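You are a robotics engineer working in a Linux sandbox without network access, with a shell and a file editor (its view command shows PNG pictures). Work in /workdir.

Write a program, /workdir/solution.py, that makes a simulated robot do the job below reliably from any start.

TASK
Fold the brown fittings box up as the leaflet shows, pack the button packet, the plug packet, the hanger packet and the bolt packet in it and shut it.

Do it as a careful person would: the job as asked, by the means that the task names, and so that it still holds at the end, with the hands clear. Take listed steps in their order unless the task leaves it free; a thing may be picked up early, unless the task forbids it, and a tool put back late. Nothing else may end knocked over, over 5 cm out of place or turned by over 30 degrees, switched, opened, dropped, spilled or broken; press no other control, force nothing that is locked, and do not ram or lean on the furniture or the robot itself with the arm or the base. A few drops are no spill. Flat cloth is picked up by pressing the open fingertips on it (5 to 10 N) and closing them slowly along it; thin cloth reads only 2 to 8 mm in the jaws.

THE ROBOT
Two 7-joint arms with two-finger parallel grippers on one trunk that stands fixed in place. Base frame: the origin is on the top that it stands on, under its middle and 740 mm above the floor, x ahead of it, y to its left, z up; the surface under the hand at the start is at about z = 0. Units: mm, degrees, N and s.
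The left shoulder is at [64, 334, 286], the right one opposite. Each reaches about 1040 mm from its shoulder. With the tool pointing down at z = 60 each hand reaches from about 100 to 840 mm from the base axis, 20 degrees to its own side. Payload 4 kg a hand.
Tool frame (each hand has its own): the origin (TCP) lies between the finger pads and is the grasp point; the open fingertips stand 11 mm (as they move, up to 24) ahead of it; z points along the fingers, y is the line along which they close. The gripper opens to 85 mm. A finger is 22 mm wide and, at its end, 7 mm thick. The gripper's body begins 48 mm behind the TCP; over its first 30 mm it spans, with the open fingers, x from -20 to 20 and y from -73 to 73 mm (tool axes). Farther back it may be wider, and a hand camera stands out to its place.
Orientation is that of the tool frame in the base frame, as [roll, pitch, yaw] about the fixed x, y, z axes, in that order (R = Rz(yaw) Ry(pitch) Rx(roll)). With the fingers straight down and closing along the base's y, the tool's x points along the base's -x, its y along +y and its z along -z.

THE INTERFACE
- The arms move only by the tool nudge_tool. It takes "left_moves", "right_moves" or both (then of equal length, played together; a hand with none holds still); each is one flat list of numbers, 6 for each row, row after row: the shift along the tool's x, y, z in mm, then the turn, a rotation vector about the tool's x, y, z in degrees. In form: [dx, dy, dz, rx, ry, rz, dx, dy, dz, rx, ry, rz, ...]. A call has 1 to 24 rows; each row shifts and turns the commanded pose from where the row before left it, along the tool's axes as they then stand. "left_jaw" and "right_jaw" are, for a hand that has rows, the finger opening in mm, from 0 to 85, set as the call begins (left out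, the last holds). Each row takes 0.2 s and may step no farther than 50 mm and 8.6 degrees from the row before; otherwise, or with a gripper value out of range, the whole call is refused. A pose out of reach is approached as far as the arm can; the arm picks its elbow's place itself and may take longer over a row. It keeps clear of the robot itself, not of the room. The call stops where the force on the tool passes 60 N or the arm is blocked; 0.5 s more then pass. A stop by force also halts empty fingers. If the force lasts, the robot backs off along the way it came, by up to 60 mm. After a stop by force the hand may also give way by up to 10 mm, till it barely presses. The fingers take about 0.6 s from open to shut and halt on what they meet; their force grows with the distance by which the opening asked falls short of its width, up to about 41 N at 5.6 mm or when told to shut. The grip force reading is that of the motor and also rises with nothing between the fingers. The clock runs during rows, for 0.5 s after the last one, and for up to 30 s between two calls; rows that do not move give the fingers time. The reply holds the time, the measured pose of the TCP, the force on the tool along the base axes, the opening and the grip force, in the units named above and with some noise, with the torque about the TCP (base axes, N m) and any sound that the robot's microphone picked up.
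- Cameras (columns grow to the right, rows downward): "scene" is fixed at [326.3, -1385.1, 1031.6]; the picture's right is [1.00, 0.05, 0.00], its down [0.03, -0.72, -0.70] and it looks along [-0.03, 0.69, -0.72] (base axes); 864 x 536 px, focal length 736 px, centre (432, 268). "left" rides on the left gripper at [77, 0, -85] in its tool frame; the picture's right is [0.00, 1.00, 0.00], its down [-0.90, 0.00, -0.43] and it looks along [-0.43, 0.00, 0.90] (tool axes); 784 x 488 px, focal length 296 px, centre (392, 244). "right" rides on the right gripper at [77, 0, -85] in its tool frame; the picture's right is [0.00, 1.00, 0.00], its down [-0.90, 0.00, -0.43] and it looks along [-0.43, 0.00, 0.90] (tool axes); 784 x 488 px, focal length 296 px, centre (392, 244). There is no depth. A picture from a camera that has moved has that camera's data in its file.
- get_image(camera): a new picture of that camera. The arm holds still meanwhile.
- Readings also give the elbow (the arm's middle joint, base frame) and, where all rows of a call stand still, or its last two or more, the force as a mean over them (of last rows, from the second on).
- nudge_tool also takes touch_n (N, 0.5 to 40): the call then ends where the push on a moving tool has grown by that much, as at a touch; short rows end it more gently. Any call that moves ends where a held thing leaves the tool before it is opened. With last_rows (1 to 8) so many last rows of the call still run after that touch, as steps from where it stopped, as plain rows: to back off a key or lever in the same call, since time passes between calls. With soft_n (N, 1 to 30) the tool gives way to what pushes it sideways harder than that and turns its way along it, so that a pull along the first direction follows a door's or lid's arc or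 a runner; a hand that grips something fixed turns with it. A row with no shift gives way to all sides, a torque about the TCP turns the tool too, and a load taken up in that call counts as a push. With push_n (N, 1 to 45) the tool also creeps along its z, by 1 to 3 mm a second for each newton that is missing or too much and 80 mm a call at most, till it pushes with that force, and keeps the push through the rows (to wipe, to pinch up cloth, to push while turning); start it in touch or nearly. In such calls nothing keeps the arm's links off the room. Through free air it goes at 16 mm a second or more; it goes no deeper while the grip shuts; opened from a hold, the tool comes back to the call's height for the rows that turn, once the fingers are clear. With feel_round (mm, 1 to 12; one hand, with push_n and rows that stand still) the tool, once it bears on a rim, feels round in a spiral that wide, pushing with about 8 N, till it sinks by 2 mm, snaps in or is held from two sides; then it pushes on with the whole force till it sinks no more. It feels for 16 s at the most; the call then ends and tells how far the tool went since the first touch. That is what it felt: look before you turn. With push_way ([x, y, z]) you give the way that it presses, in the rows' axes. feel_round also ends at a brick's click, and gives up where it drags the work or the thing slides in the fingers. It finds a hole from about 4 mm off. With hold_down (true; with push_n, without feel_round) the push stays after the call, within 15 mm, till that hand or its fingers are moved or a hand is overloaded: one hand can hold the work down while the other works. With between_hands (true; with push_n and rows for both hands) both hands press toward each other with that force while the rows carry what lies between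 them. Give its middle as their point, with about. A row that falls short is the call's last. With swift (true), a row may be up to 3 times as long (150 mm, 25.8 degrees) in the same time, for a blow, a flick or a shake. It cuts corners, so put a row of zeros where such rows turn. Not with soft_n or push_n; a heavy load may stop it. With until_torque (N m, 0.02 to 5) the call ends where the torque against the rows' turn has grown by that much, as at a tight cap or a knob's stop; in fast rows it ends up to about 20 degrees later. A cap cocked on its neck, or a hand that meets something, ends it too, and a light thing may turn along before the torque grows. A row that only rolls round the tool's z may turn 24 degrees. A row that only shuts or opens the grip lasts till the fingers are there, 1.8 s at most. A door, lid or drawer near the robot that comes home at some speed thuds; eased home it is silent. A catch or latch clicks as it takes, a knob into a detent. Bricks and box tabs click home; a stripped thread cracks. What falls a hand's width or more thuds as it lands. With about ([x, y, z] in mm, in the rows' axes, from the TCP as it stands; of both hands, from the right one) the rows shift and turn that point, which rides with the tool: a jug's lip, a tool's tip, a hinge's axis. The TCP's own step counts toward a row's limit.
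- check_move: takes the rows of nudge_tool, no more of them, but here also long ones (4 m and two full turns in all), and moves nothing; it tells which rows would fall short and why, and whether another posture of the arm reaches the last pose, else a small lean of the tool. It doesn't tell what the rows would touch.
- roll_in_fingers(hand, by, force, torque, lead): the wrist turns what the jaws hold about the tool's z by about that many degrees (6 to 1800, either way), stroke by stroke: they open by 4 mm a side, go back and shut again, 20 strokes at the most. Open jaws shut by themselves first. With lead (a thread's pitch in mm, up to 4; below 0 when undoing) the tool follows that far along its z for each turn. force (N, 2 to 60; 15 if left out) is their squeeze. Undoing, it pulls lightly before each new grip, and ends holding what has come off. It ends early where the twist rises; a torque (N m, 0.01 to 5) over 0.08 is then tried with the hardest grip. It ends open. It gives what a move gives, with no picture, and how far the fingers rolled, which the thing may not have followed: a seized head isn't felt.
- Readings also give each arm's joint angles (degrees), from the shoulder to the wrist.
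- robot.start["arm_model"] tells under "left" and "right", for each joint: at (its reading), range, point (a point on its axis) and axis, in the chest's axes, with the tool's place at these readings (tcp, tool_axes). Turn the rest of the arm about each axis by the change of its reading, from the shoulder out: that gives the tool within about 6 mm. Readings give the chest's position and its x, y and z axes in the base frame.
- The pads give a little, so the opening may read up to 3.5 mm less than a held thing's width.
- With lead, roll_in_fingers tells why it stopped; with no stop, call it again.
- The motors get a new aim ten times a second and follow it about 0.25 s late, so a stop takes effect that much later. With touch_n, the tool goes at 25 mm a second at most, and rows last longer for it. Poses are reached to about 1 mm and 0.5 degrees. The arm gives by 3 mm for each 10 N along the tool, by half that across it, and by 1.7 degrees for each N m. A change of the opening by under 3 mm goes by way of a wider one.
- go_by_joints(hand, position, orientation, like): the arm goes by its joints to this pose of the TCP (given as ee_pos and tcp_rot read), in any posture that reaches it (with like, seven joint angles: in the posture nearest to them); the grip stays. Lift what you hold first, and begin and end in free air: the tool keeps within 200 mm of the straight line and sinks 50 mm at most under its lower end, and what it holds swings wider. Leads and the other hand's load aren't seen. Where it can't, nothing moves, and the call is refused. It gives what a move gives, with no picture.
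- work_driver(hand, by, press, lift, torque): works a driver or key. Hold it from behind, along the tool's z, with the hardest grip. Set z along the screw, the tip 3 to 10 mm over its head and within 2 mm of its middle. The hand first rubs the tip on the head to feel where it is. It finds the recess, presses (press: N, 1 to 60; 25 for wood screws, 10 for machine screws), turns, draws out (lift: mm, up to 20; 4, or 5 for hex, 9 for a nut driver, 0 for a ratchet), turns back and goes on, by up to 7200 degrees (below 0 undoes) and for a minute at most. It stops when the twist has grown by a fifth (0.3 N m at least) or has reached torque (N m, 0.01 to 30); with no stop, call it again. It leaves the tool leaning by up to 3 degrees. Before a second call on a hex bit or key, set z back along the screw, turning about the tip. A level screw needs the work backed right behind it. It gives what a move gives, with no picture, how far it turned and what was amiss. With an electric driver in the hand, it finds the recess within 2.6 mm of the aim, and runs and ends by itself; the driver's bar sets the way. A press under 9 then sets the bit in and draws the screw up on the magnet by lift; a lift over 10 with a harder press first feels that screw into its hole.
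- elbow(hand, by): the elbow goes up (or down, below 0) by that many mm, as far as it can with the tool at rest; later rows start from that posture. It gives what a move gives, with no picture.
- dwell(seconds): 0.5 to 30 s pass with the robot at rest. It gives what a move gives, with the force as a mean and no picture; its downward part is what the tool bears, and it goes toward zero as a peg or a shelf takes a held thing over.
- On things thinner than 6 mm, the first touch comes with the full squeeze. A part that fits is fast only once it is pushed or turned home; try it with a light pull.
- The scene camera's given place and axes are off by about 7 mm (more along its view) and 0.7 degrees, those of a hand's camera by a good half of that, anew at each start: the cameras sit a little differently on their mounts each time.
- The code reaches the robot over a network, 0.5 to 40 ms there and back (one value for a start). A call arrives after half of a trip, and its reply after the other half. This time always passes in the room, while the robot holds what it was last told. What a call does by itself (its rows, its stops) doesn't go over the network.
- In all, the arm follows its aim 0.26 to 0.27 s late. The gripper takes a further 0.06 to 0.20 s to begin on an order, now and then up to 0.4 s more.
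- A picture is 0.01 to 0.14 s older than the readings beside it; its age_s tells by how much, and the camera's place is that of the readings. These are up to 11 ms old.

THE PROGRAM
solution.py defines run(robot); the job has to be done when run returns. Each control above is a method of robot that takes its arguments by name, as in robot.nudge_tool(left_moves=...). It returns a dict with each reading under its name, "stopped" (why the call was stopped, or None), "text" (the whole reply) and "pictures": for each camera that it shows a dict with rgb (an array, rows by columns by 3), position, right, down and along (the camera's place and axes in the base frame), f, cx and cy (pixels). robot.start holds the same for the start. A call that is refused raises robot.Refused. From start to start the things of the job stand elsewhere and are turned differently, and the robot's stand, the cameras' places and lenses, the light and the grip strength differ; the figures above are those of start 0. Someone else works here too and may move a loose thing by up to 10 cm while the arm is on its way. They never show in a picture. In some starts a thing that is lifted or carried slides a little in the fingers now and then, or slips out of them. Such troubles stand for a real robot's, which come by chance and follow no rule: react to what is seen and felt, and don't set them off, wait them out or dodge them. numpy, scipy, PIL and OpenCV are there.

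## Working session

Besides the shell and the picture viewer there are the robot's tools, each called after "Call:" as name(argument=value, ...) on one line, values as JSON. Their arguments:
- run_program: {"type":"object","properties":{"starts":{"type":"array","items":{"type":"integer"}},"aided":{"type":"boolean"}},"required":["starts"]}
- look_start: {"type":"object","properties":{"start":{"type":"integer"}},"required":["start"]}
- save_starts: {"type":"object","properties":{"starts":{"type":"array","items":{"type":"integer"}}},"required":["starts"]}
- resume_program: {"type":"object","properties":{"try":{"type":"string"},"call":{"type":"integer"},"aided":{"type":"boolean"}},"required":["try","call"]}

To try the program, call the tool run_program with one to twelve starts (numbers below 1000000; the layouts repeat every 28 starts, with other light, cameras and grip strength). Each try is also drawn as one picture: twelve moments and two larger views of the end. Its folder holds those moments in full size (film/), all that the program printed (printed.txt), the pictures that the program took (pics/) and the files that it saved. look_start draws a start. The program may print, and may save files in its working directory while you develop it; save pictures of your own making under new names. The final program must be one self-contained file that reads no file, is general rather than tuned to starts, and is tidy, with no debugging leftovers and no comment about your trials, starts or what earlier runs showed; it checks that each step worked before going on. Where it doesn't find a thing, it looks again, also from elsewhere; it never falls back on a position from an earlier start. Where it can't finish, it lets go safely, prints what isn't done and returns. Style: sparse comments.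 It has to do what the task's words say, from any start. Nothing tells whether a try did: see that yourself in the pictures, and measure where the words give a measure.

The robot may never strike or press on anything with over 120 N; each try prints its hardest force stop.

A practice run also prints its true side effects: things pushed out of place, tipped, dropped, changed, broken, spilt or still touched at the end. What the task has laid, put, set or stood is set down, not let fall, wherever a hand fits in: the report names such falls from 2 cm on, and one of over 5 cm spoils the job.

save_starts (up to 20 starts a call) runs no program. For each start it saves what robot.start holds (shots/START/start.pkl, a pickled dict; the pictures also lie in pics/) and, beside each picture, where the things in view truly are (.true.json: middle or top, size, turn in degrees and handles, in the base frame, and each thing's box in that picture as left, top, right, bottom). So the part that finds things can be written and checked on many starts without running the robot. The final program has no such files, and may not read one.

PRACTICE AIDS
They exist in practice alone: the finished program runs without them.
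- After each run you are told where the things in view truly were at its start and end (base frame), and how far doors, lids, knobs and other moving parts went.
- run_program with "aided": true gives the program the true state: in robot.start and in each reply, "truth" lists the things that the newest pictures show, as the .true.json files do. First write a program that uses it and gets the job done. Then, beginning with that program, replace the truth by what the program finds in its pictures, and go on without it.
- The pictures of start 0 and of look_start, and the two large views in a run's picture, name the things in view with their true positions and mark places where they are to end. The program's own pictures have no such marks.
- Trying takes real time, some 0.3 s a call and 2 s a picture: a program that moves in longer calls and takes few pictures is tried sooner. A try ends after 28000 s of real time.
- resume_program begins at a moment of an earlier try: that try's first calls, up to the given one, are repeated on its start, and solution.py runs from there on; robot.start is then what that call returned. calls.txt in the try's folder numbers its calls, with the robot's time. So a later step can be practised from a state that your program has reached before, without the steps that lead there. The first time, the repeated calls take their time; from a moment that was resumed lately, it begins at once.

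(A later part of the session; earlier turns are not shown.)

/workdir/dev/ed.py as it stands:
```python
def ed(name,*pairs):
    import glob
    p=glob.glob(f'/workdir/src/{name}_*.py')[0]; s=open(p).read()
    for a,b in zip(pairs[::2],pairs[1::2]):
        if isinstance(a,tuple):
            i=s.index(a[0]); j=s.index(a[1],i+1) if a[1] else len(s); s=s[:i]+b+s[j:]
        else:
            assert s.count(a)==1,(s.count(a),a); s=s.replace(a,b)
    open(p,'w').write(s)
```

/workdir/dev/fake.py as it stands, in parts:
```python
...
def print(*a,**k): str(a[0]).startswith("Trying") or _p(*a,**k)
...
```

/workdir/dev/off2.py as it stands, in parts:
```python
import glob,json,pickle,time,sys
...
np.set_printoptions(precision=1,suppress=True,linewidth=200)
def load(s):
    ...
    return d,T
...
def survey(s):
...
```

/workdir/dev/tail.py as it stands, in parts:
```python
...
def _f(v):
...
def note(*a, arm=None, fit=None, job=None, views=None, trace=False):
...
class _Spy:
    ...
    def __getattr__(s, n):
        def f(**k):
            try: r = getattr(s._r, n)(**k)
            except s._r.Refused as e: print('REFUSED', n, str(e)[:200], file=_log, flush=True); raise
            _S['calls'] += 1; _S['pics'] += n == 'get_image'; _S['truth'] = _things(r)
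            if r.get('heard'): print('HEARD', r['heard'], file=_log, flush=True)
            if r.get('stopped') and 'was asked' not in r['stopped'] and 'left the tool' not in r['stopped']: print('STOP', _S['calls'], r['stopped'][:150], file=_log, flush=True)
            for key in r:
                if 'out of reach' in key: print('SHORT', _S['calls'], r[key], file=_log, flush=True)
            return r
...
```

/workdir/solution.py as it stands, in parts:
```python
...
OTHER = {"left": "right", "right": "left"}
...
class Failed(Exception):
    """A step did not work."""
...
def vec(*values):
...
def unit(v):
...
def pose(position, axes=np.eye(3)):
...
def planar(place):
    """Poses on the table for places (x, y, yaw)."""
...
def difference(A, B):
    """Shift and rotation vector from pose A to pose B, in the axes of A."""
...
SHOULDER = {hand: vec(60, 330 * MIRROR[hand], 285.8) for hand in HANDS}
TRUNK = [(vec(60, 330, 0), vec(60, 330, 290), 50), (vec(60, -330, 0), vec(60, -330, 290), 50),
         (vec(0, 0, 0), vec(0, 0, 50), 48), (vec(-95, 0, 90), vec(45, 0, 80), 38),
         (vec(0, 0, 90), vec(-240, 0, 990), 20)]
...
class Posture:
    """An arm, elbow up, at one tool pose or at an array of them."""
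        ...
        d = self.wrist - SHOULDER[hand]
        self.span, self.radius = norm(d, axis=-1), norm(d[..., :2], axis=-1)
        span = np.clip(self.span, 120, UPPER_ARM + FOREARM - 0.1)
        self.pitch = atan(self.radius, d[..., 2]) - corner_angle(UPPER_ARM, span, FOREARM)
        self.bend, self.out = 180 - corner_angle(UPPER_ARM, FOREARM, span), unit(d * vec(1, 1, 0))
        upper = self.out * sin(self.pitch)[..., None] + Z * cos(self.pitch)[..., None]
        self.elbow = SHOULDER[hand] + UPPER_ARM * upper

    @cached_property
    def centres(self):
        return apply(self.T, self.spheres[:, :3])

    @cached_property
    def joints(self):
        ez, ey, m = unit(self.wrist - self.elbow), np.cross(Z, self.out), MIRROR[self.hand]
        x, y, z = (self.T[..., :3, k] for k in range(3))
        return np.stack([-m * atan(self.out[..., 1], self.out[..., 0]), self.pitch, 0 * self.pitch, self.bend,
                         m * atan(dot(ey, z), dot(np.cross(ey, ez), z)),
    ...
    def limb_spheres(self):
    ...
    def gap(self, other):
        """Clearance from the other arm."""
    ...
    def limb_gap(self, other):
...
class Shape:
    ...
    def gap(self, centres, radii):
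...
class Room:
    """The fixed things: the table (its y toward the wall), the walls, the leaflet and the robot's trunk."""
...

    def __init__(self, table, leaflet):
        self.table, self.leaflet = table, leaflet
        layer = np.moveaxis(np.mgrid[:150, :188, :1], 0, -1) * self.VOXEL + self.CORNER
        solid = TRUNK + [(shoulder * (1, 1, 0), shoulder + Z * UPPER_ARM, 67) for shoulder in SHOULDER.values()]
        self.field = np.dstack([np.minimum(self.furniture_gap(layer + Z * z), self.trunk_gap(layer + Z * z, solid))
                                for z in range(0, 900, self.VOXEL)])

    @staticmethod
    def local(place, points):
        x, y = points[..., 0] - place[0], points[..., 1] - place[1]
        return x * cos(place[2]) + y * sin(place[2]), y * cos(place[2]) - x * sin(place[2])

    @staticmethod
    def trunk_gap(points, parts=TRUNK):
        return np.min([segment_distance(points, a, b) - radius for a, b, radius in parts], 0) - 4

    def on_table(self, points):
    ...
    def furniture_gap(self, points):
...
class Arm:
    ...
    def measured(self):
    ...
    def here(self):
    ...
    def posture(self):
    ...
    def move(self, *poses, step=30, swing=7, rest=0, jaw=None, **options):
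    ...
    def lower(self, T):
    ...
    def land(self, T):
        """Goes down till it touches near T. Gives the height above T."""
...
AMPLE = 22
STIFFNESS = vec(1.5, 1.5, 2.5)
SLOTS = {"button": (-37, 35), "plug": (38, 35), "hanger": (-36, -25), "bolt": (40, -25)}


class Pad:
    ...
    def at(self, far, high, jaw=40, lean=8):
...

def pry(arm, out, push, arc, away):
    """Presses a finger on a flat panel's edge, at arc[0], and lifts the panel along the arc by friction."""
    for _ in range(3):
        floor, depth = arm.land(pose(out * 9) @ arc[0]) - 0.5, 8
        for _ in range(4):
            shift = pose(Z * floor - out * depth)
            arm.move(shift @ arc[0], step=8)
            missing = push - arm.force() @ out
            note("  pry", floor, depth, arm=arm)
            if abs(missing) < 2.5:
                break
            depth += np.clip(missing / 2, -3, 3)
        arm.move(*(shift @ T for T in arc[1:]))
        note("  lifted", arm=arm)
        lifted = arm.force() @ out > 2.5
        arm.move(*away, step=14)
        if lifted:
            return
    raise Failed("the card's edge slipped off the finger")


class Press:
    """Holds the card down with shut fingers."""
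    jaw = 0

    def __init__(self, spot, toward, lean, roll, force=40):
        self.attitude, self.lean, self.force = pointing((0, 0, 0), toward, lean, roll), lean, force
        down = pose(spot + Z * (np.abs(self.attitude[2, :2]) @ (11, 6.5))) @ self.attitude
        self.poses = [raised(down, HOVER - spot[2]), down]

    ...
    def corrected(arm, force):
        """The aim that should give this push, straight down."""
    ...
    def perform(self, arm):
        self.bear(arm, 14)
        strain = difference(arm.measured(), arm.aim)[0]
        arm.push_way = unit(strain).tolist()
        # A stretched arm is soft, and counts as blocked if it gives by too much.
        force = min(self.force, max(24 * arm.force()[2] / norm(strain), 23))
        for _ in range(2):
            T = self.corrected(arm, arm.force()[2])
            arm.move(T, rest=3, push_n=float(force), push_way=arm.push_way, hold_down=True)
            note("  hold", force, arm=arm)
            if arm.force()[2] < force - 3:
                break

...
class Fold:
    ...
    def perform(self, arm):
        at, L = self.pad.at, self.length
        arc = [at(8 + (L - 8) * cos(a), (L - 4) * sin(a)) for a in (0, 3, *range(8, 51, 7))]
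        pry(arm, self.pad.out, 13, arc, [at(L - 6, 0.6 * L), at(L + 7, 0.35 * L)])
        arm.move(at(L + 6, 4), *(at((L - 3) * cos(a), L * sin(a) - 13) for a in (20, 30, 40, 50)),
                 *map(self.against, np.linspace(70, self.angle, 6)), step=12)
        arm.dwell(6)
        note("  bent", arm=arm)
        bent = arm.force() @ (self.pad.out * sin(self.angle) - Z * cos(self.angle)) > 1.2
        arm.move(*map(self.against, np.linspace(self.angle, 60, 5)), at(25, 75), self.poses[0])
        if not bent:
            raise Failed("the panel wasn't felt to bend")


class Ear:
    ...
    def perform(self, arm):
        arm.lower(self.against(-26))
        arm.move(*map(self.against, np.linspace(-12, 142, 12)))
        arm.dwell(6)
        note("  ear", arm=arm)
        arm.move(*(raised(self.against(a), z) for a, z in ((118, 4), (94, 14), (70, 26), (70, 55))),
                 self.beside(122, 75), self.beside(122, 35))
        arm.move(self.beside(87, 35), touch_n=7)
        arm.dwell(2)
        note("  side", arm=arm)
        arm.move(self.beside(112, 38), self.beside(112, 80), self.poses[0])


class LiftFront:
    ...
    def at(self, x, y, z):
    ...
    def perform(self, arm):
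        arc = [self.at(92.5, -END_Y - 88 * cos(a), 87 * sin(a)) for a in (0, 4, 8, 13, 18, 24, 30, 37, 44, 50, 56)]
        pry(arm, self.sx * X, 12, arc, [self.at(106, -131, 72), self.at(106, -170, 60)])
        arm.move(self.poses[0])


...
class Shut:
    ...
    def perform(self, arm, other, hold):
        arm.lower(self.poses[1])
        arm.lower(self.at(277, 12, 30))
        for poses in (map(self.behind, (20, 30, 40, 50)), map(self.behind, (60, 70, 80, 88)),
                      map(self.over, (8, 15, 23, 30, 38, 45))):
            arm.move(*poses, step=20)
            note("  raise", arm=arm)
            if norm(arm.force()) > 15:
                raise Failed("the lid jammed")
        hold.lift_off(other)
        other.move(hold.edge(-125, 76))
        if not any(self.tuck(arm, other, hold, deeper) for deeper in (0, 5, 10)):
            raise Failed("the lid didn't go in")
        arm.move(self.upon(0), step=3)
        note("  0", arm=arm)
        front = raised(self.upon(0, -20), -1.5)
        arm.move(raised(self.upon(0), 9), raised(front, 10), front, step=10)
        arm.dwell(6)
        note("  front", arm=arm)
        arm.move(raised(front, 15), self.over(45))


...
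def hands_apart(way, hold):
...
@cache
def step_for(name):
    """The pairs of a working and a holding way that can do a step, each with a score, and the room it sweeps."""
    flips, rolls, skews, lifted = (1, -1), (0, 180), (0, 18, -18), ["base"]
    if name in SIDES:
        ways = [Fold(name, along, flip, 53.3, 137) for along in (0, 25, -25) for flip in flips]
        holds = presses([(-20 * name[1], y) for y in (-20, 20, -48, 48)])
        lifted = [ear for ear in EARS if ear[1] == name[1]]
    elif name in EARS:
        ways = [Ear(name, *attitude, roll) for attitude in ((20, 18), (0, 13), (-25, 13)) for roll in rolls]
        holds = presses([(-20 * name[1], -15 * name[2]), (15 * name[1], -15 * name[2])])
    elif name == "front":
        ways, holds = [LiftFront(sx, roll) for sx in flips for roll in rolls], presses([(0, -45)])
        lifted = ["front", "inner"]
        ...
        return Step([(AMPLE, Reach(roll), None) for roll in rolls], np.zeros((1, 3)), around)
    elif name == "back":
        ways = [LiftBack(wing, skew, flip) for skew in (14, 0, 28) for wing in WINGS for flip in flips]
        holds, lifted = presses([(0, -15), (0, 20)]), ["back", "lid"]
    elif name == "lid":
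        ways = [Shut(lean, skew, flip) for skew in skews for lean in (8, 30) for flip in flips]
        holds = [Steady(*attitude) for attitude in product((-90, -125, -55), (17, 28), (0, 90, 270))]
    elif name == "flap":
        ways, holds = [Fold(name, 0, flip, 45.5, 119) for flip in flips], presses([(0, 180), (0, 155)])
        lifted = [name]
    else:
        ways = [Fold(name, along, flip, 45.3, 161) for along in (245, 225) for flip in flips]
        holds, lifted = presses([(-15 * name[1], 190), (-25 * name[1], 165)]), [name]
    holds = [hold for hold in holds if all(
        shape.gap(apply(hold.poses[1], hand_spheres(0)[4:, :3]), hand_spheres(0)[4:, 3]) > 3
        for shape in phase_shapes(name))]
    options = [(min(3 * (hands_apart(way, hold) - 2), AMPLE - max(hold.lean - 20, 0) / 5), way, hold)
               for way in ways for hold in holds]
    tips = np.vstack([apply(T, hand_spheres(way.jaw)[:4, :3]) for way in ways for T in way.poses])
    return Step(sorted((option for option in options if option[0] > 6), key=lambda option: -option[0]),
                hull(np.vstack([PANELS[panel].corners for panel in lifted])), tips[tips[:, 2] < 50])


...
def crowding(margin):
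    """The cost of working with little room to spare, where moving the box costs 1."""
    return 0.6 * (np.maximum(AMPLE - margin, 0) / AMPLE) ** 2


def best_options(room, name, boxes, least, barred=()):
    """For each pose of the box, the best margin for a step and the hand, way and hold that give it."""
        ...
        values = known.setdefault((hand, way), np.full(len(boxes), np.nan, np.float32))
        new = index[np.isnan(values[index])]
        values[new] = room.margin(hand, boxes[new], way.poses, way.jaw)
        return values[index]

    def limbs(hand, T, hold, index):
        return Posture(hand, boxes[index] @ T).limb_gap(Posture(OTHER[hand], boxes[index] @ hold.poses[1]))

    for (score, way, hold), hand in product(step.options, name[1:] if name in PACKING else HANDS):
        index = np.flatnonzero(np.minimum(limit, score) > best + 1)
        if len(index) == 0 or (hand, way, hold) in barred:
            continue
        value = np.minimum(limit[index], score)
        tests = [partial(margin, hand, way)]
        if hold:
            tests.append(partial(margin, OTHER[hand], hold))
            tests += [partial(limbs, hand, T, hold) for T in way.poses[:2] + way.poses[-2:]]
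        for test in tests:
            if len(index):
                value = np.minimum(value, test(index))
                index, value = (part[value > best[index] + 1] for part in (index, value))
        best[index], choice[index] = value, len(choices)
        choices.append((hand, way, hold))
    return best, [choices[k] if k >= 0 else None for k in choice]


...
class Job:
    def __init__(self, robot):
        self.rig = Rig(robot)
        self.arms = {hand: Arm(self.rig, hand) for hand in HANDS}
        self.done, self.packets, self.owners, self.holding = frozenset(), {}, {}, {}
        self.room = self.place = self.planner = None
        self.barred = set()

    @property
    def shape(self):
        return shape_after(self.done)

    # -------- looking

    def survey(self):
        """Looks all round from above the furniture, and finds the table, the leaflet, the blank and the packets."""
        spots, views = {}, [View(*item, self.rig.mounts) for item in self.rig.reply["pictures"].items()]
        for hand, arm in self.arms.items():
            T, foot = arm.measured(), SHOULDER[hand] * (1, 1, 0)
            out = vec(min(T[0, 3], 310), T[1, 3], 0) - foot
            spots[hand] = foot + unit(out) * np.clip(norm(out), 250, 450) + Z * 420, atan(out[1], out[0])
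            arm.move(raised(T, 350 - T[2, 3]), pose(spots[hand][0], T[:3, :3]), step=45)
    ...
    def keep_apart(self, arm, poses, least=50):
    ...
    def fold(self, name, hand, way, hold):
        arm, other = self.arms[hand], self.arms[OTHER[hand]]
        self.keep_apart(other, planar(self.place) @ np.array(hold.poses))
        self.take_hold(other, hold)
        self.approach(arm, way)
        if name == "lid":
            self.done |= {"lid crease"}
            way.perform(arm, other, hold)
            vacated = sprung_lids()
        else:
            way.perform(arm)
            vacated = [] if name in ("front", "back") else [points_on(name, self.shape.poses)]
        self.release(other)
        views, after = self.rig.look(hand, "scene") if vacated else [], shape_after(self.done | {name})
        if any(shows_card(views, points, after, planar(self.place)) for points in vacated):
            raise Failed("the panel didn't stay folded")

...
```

```bash
cd /workdir; cat > dev/pry.py <<'E'
import sys,glob,re
from collections import defaultdict
R=defaultdict(list)
for d in sorted(glob.glob(f'/workdir/runs/{sys.argv[1]}')):
    for b in open(d+'/log.txt').read().split('\n== ')[1:]:
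        n=b.strip('(')[:4]; o=''
        for l in b.splitlines():
            if l.startswith('  pry'): F=[int(x) for x in re.search(r' F (\S+) (\S+) (\S+)',l).groups()]; f=abs(F[n=='flap']); z=F[2]
            if l.startswith('  lifted'): a=max([int(x) for x in re.findall(r'=(\d+)',l)]+[0]); o+=f'{f}'+('' if a>35 else f'({z}):{a}x ')
            if l.startswith('  bent'): o+='>'+str(max([int(x) for x in re.findall(r'=(\d+)',l)]+[0]))+('@'+re.search(r'box \[(\S+)',l)[1]+',z'+re.search(r'tip \S+ \S+ (\S+)',l)[1] if n=='side' and len(sys.argv)>2 else '')
        if o: R[n].append((d.split('start')[1]+'#')*('x' in o)+o)
for n in R: print(n,' | '.join(R[n]))
E
python3 dev/pry.py '058*' 1;  python3 dev/tab.py '058_start[06]' wing 'bent' 'F'; ./lg 058 24 '176,183p'; ./lg 058 4 '207,211p'; ./lg 058 17 '222,226p';  grep -h "  back" runs/058*/log.txt | sed 's/.* F /F /; s/ w [0-9.]*//' | tr '\n' ';'
```

```text
side 0#11(1):11x 11>124@-4.5,z31 | 11>129@2.3,z32 | 11>131@-1.9,z31 | 12>128@3.4,z31 | 11>130@-0.6,z33 | 11>131@0.7,z31 | 11>132@-0.1,z33 | 11>128@0.8,z33 | 11>132@0.4,z31 | 11>132@-0.2,z31 | 12>132@2.3,z30 | 3#11(0):16x 12>132@0.6,z30 | 11>130@-0.9,z32 | 11>131@0.5,z32 | 12>132@-1.1,z31 | 11>124@-3.9,z32 | 12>128@1.9,z32 | 6#11(2):5x 11>125@-5.7,z33 | 13>129@1.0,z32 | 13>134@0.3,z31 | 12>127@3.0,z31 | 8#11(0):8x 10>122@-6.8,z32 | 11>130@3.3,z32
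fron 11 | 11 | 8 | 10 | 11 | 12 | 12 | 12 | 11 | 11 | 11
wing 11>155 | 0#10(0):0x 10(-1):0x 8(1):0x  | 0#9(0):0x 8(0):2x 9(0):0x  | 10>150 | 11#11(0):3x 11>146 | 11#10(1):10x 9>152 | 13>156 | 11>156 | 11>152 | 11>154 | 11>155 | 11>157 | 11>152 | 13>155 | 11>150 | 11>157 | 6#4(5):0x 11(2):0x 12(0):0x  | 11>151 | 8#11(0):9x 12>156
flap 11>114 | 11>112 | 11>117 | 13>115 | 11>120 | 11>112 | 11>114 | 11>114
0 386 ok r sk0,-1 sp390-416 h699,38 -1,-0,4
0 417 FAIL r sk0,1 sp461-528 h691,38
0 469 FAIL r sk0,1 sp457-526 h686,38
0 522 ok r sk0,1 sp452-523 h699,38 -2,0,4
6 489 FAIL r sk0,-1 sp433-456 h682,38
check_box [-2.0 4.5 -0.2] sh 0.66 pic96 ERR [0.4 -0.7 -0.1]
bear 1 -15 6 e -1 3 7 F 0 -2 12 w 0.0 box [-0.4 0.7 0.1]
hold 37.1 1 -15 5 e -1 3 6 F -5 1 39 w 0.0 box [-0.4 0.7 0.1]
hold 37.1 1 -15 5 e 2 3 6 F -1 -1 40 w 0.0 box [-0.4 0.7 0.1]
check_box [0.5 0.4 -0.1] sh 0.50 pic99 ERR [-0.2 -1.0 -0.2]
pinch -82 223 25 e -1 -2 -2 F 0 -2 1 w 2.7 llw=90 box [0.2 1.0 0.2]
STOP 535 stopped in row 9 (left hand): the force on the tool passed its limit at 60 N (the readings are from after the stop);
FAILED stopped in row 9 (left hand): the force on the tool passed its limit at 60 N (the readings are from after the stop) ca

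bear 0 -81 56 e 1 0 5 F 0 0 13 w 0.0 box [-0.9 0.9 -0.2]
hold 15 0 -81 56 e 1 0 4 F 1 -1 14 w 0.0 box [-0.9 0.9 -0.2]
hold 15 -1 -82 56 e 0 0 4 F -2 0 12 w 0.0 box [-0.9 0.9 -0.2]
check_box [0.1 0.5 -0.1] sh 0.79 pic117 ERR [0.9 -1.5 0.1]
FAILED something was in the right hand's way call 620 t 1251.2 cpu 106 lower < perform < fold < advance

bear 0 -80 56 e 0 0 5 F 1 -1 14 w 0.0 box [-0.7 0.9 -0.2]
hold 15 0 -80 56 e -1 0 5 F -1 -1 14 w 0.0 box [-0.7 0.9 -0.2]
hold 15 0 -80 55 e 0 1 5 F -1 1 16 w 0.0 box [-0.7 0.9 -0.2]
check_box [-0.2 0.8 -0.1] sh 0.69 pic127 ERR [0.9 -1.6 0.1]
FAILED something was in the right hand's way call 653 t 1360.0 cpu 112 lower < perform < fold < advance

F 1 4 -3 lbe=87 l=-10 rs=89 box [-0.3 -0.4 -0.0];F 2 4 -4 bw=67 iw=97 l=-16 wt=82 box [-1.2 1.6 0.2];F -2 5 1 bw=60 l=-9 rbe=87 box [-1.5 1.1 -0.2];F -1 7 5 bw=71 lbe=88 l=-15 rbe=88 box [0.4 0.2 -0.1];F 0 2 -1 bw=56 rbe=87 box [-0.6 1.0 -0.0];F 1 3 -3 l=-6 rbe=87 box [-1.8 0.9 -0.6];F 1 -1 -8 iw=100 rs=88 wt=79 box [-1.0 0.5 0.0];
```

```bash
cd /workdir && python3 - <<'E'
exec(open('/workdir/dev/ed.py').read())
ed('e',('def pry(','class Press:'),'''def pry(arm, out, arc, away):
    """Presses a finger on a flat panel's edge, at arc[0], and lifts the panel along the arc by friction.

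    Gives how far the edge yielded."""
    for push in (14, 16, 18):
        floor, depth = arm.land(pose(out * 9) @ arc[0]) - 1.2, 9
        for _ in range(5):
            shift = pose(Z * floor - out * depth)
            arm.move(shift @ arc[0], step=5)
            missing, yielded = push - arm.force() @ out, (arc[0] - arm.here())[:3, 3] @ out
            note("  pry", floor, depth, yielded, arm=arm)
            if missing < 1.5 or yielded > 13:
                break
            depth += min(missing, 4)
        arm.move(*(shift @ T for T in arc[1:]))
        note("  lifted", arm=arm)
        lifted = arm.force() @ out > 2.5
        arm.move(*away, step=14)
        if lifted:
            return yielded
        if yielded > 13:
            break
    raise Failed("the card's edge slipped off the finger")


''',
('''        strain = difference(''','''    @staticmethod
    def lift_off'''),'''        arm.push_way = unit(difference(arm.measured(), arm.aim)[0]).tolist()
        force = min(self.force, SHOULDER_TORQUE / float(arm.posture().reach))
        for _ in range(2):
            T = self.corrected(arm, arm.force()[2])
            arm.move(T, rest=4, push_n=force, push_way=arm.push_way, hold_down=True)
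            note("  hold", force, arm=arm)

''',
'STIFFNESS = vec(1.5, 1.5, 2.5)\n','STIFFNESS = vec(1.5, 1.5, 2.5)\nSHOULDER_TORQUE = 22000\n',
'''        pry(arm, self.pad.out, 13, arc, [at(L - 6, 0.6 * L), at(L + 7, 0.35 * L)])
        arm.move(at(L + 6, 4), *(''','''        yielded = pry(arm, self.pad.out, arc, [at(L - 6, 0.6 * L), at(L + 7, 0.35 * L)])
        arm.move(at(L + 6, 4), step=12)
        arm.frame = arm.frame @ pose(-self.pad.out * min(0.8 * yielded, 8))
        arm.move(*(''',
'pry(arm, self.sx * X, 12, arc','pry(arm, self.sx * X, arc',
'53.3, 137)','53.3, 138)','45.5, 119)','45.5, 116)',
'''        arm.move(*map(self.against, np.linspace(-12, 142, 12)))
''','''        # A front ear that is left too far in jams the inner wall.
        arm.move(*map(self.against, np.linspace(-12, 142 if self.sy > 0 else 131, 12)))
''',
'''        arm.lower(self.at(277, 12, 30))
''','''        arm.move(self.at(278, 12, 30), step=6)
''',
'''    options = [(min(3 * (hands_apart(way, hold) - 2), AMPLE - max(hold.lean - 20, 0) / 5), way, hold)
               for way in ways for hold in holds]
''','''    options = [(min(3 * (hands_apart(way, hold) - 2), AMPLE - awkwardness(way, hold)), way, hold)
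               for way in ways for hold in holds]
''',
'''@cache
def step_for(name):''','''def awkwardness(way, hold):
    """Grows with the holding hand's lean, and with the lever by which prying would turn the card round it."""
    lever = abs(np.cross(way.pad.out, (way.poses[1] - hold.poses[1])[:3, 3])[2]) if isinstance(way, Fold) else 0
    return max(hold.lean - 20, 0) / 5 + max(lever - 45, 0) / 5


@cache
def step_for(name):''')
ed('a','''    @cached_property
    def centres(self):''','''    @property
    def reach(self):
        return norm(self.T[..., :2, 3] - SHOULDER[self.hand][:2], axis=-1)

    @cached_property
    def centres(self):''')
ed('f','''    for (score, way, hold), hand in product(''','''    def firmness(hand, hold, index):
        return np.maximum((860 - Posture(hand, boxes[index] @ hold.poses[1]).reach) / 6, 8)

    for (score, way, hold), hand in product(''',
'''        tests = [partial(margin, hand, way)]
        if hold:
            tests.append(partial(margin, OTHER[hand], hold))
''','''        tests = [partial(margin, hand, way)]
        if hold:
            value = np.minimum(value, firmness(OTHER[hand], hold, index) + (score - AMPLE) / 8)
            tests.append(partial(margin, OTHER[hand], hold))
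''','return 0.6 * (np.maximum','return 1.2 * (np.maximum')
ed('g','''        arm, other = self.arms[hand], self.arms[OTHER[hand]]
        self.keep_apart(other, planar''','''        arm, other = self.arms[hand], self.arms[OTHER[hand]]
        note("  with", hand, getattr(getattr(way, "pad", 0), "skew", ""), "hold", hold.lean, hold.poses[1][:2, 3], "at", self.place)
        self.keep_apart(other, planar''')
s=open('/workdir/dev/tail.py').read()
s=s.replace("r['stopped'][:150], file","r['stopped'][:90], _f(np.array(r['left_joint angles'])), _f(np.array(r['right_joint angles'])), _f(np.array(r['left_contact_force'])), _f(np.array(r['right_contact_force'])), file")
open('/workdir/dev/tail.py','w').write(s)
E
cat > dev/gaps.py <<'E'
import sys; A=sys.argv[1:]; sys.argv=sys.argv[:1]
import pickle
for a in A:
    r,c,name=a.split(':'); name=eval(name); st=pickle.load(open(f'/workdir/runs/{r}/state{c}.pkl','rb'))
    exec(open(f'/workdir/runs/{r}/solution.py').read().split('\nUNTIL=')[0]); np.set_printoptions(precision=0,suppress=True,linewidth=200)
    room=Room(*st['room']); B=planar(st['place']); m,ch=best_options(room,name,B[None],1); hand,way,hold=ch[0]; H=Posture(OTHER[hand],B@hold.poses[1])
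    print(a,hand,m,'box',st['place'],'room',*st['room'],'hold',H.joints,H.elbow)
    for T in way.poses+([way.lifted(46)] if name=='back' else [way.pad.at(200,60,55,30)] if name=='inner' else []):
        P=Posture(hand,B@T,way.jaw); cs,rs=P.limb_spheres()
        print(' ',P.joints,'wrist',P.wrist,'furn %.0f trunk %.0f limbf %.0f limbt %.0f other %.0f limb %.0f'%((room.furniture_gap(P.centres)-P.radii).min(),(room.trunk_gap(P.centres)-P.radii).min(),(room.furniture_gap(cs)-rs).min(),(room.trunk_gap(cs,TRUNK[-1:])-rs).min(),P.gap(H),P.limb_gap(H)))
E
python3 dev/gaps.py "058_start7:386:'inner'" "058_start24:$(grep -m1 '== back' runs/058_start24/log.txt | cut -d' ' -f4):'back'"; ls runs/058_start7/pics | tail -12 | tr '\n' ' '; ls runs/058_start24/pics | sed -n '195,212p' | tr '\n' ' '; cat crop | head -20
```

```text
058_start7:386:'inner' left [20.] box [ 315. -306. -151.] room [ 336. -227.  -44.] [ 574. -188.  -58.] hold [-32.  35.   0. 132. -20.  40. -10.] [ 262. -459.  631.]
  [ 59.  25.   0. 122. -55.  21. -41.] wrist [238.  31. 404.] furn 133 trunk 112 limbf 112 limbt 245 other 216 limb 287
  [  59.   39.    0.  126. -105.   18.   11.] wrist [238.  31. 311.] furn 94 trunk 86 limbf 122 limbt 231 other 218 limb 317
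  [ 60.  45.   0.  91. -39.  28. -60.] wrist [ 319. -114.  354.] furn 94 trunk 150 limbf 127 limbt 225 other 74 limb 216
  [  61.   39.    0.  127. -150.   29.   52.] wrist [224.  34. 309.] furn 87 trunk 134 limbf 126 limbt 219 other 156 limb 302
  [  61.   43.    0.  113. -137.   21.   37.] wrist [261. -33. 309.] furn 85 trunk 151 limbf 129 limbt 225 other 91 limb 263
  [ 59.  60.   0.  63. -20.  62. -78.] wrist [ 380. -211.  326.] furn 73 trunk 155 limbf 135 limbt 211 other 62 limb 189
  [ 59.  49.   0.  66. -20.  66. -80.] wrist [ 368. -188.  426.] furn 122 trunk 154 limbf 129 limbt 221 other 84 limb 174
  [  60.   32.    0.  126. -121.   19.   24.] wrist [230.  37. 348.] furn 104 trunk 116 limbf 119 limbt 231 other 188 limb 299
058_start24:514:'back' right [22.] box [ 211. -106.  190.] room [280. 200. -90.] [408. 152. -87.] hold [ 82.  42.   0. 107.  29.  35.  63.] [ 97.  50. 598.]
  [-12.  17.   0. 130. -20.  40. -51.] wrist [ 346. -392.  424.] furn 225 trunk 153 limbf 280 limbt 326 other 161 limb 161
  [-12.  29.   0. 135. -32.  25. -37.] wrist [ 346. -392.  350.] furn 215 trunk 153 limbf 260 limbt 350 other 162 limb 162
  [ 14.  14.   0. 134.   5.  32. -97.] wrist [ 323. -266.  428.] furn 170 trunk 147 limbf 302 limbt 302 other 138 limb 143
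  [  40.   15.    0.  125.   19.   50. -133.] wrist [ 299. -133.  453.] furn 124 trunk 161 limbf 273 limbt 281 other 91 limb 97
  [  42.   10.    0.  119.   16.   61. -131.] wrist [ 297. -118.  500.] furn 128 trunk 167 limbf 297 limbt 283 other 90 limb 97
  [  30.   13.    0.  129.   16.   43. -122.] wrist [ 309. -185.  448.] furn 143 trunk 152 limbf 285 limbt 289 other 109 limb 126
420_scene.json 420_scene.png 423_right.json 423_right.png 424_scene.json 424_scene.png 432_left.json 432_left.png 433_right.json 433_right.png 434_scene.json 434_scene.png 551_left.json 551_left.png 552_scene.json 552_scene.png 562_right.json 562_right.png 563_left.json 563_left.png 564_scene.json 564_scene.png 572_left.json 572_left.png 573_right.json 573_right.png 574_scene.json 574_scene.png 575_left.json 575_left.png #!/usr/bin/env python3
# crop  file:x0,y0,x1,y1 ...  -> pics/v.png (side by side, height 480)
import sys,glob
from PIL import Image
ims=[]
for a in sys.argv[1:]:
    f,_,b=a.partition(':'); im=Image.open(sorted(glob.glob('/workdir/runs/'+f))[-1]).convert('RGB')
    if b: im=im.crop(tuple(map(int,b.split(','))))
    H=440; ims.append(im.resize((im.width*H//im.height,H),Image.LANCZOS))
rows=[[]]
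for im in ims:
    if sum(i.width for i in rows[-1])+im.width>1450: rows.append([])
    rows[-1].append(im)
W=Image.new('RGB',(max(sum(i.width for i in r) for r in rows),H*len(rows)))
for j,r in enumerate(rows):
    x=0
    for im in r: W.paste(im,(x,j*H)); x+=im.width
W.save('/workdir/pics/v.png')
```

```bash
cd /workdir && ls && wc -l src/*
```

```text
build
crop
dev
exp
film
fk
last
lg
pics
runs
shots
sm
solution.py
src
start0
summ.py
  247 src/a_geom.py
  128 src/b_box.py
  289 src/c_vision.py
  225 src/d_arms.py
  437 src/e_ways.py
  211 src/f_plan.py
  460 src/g_job.py
 1997 total
```

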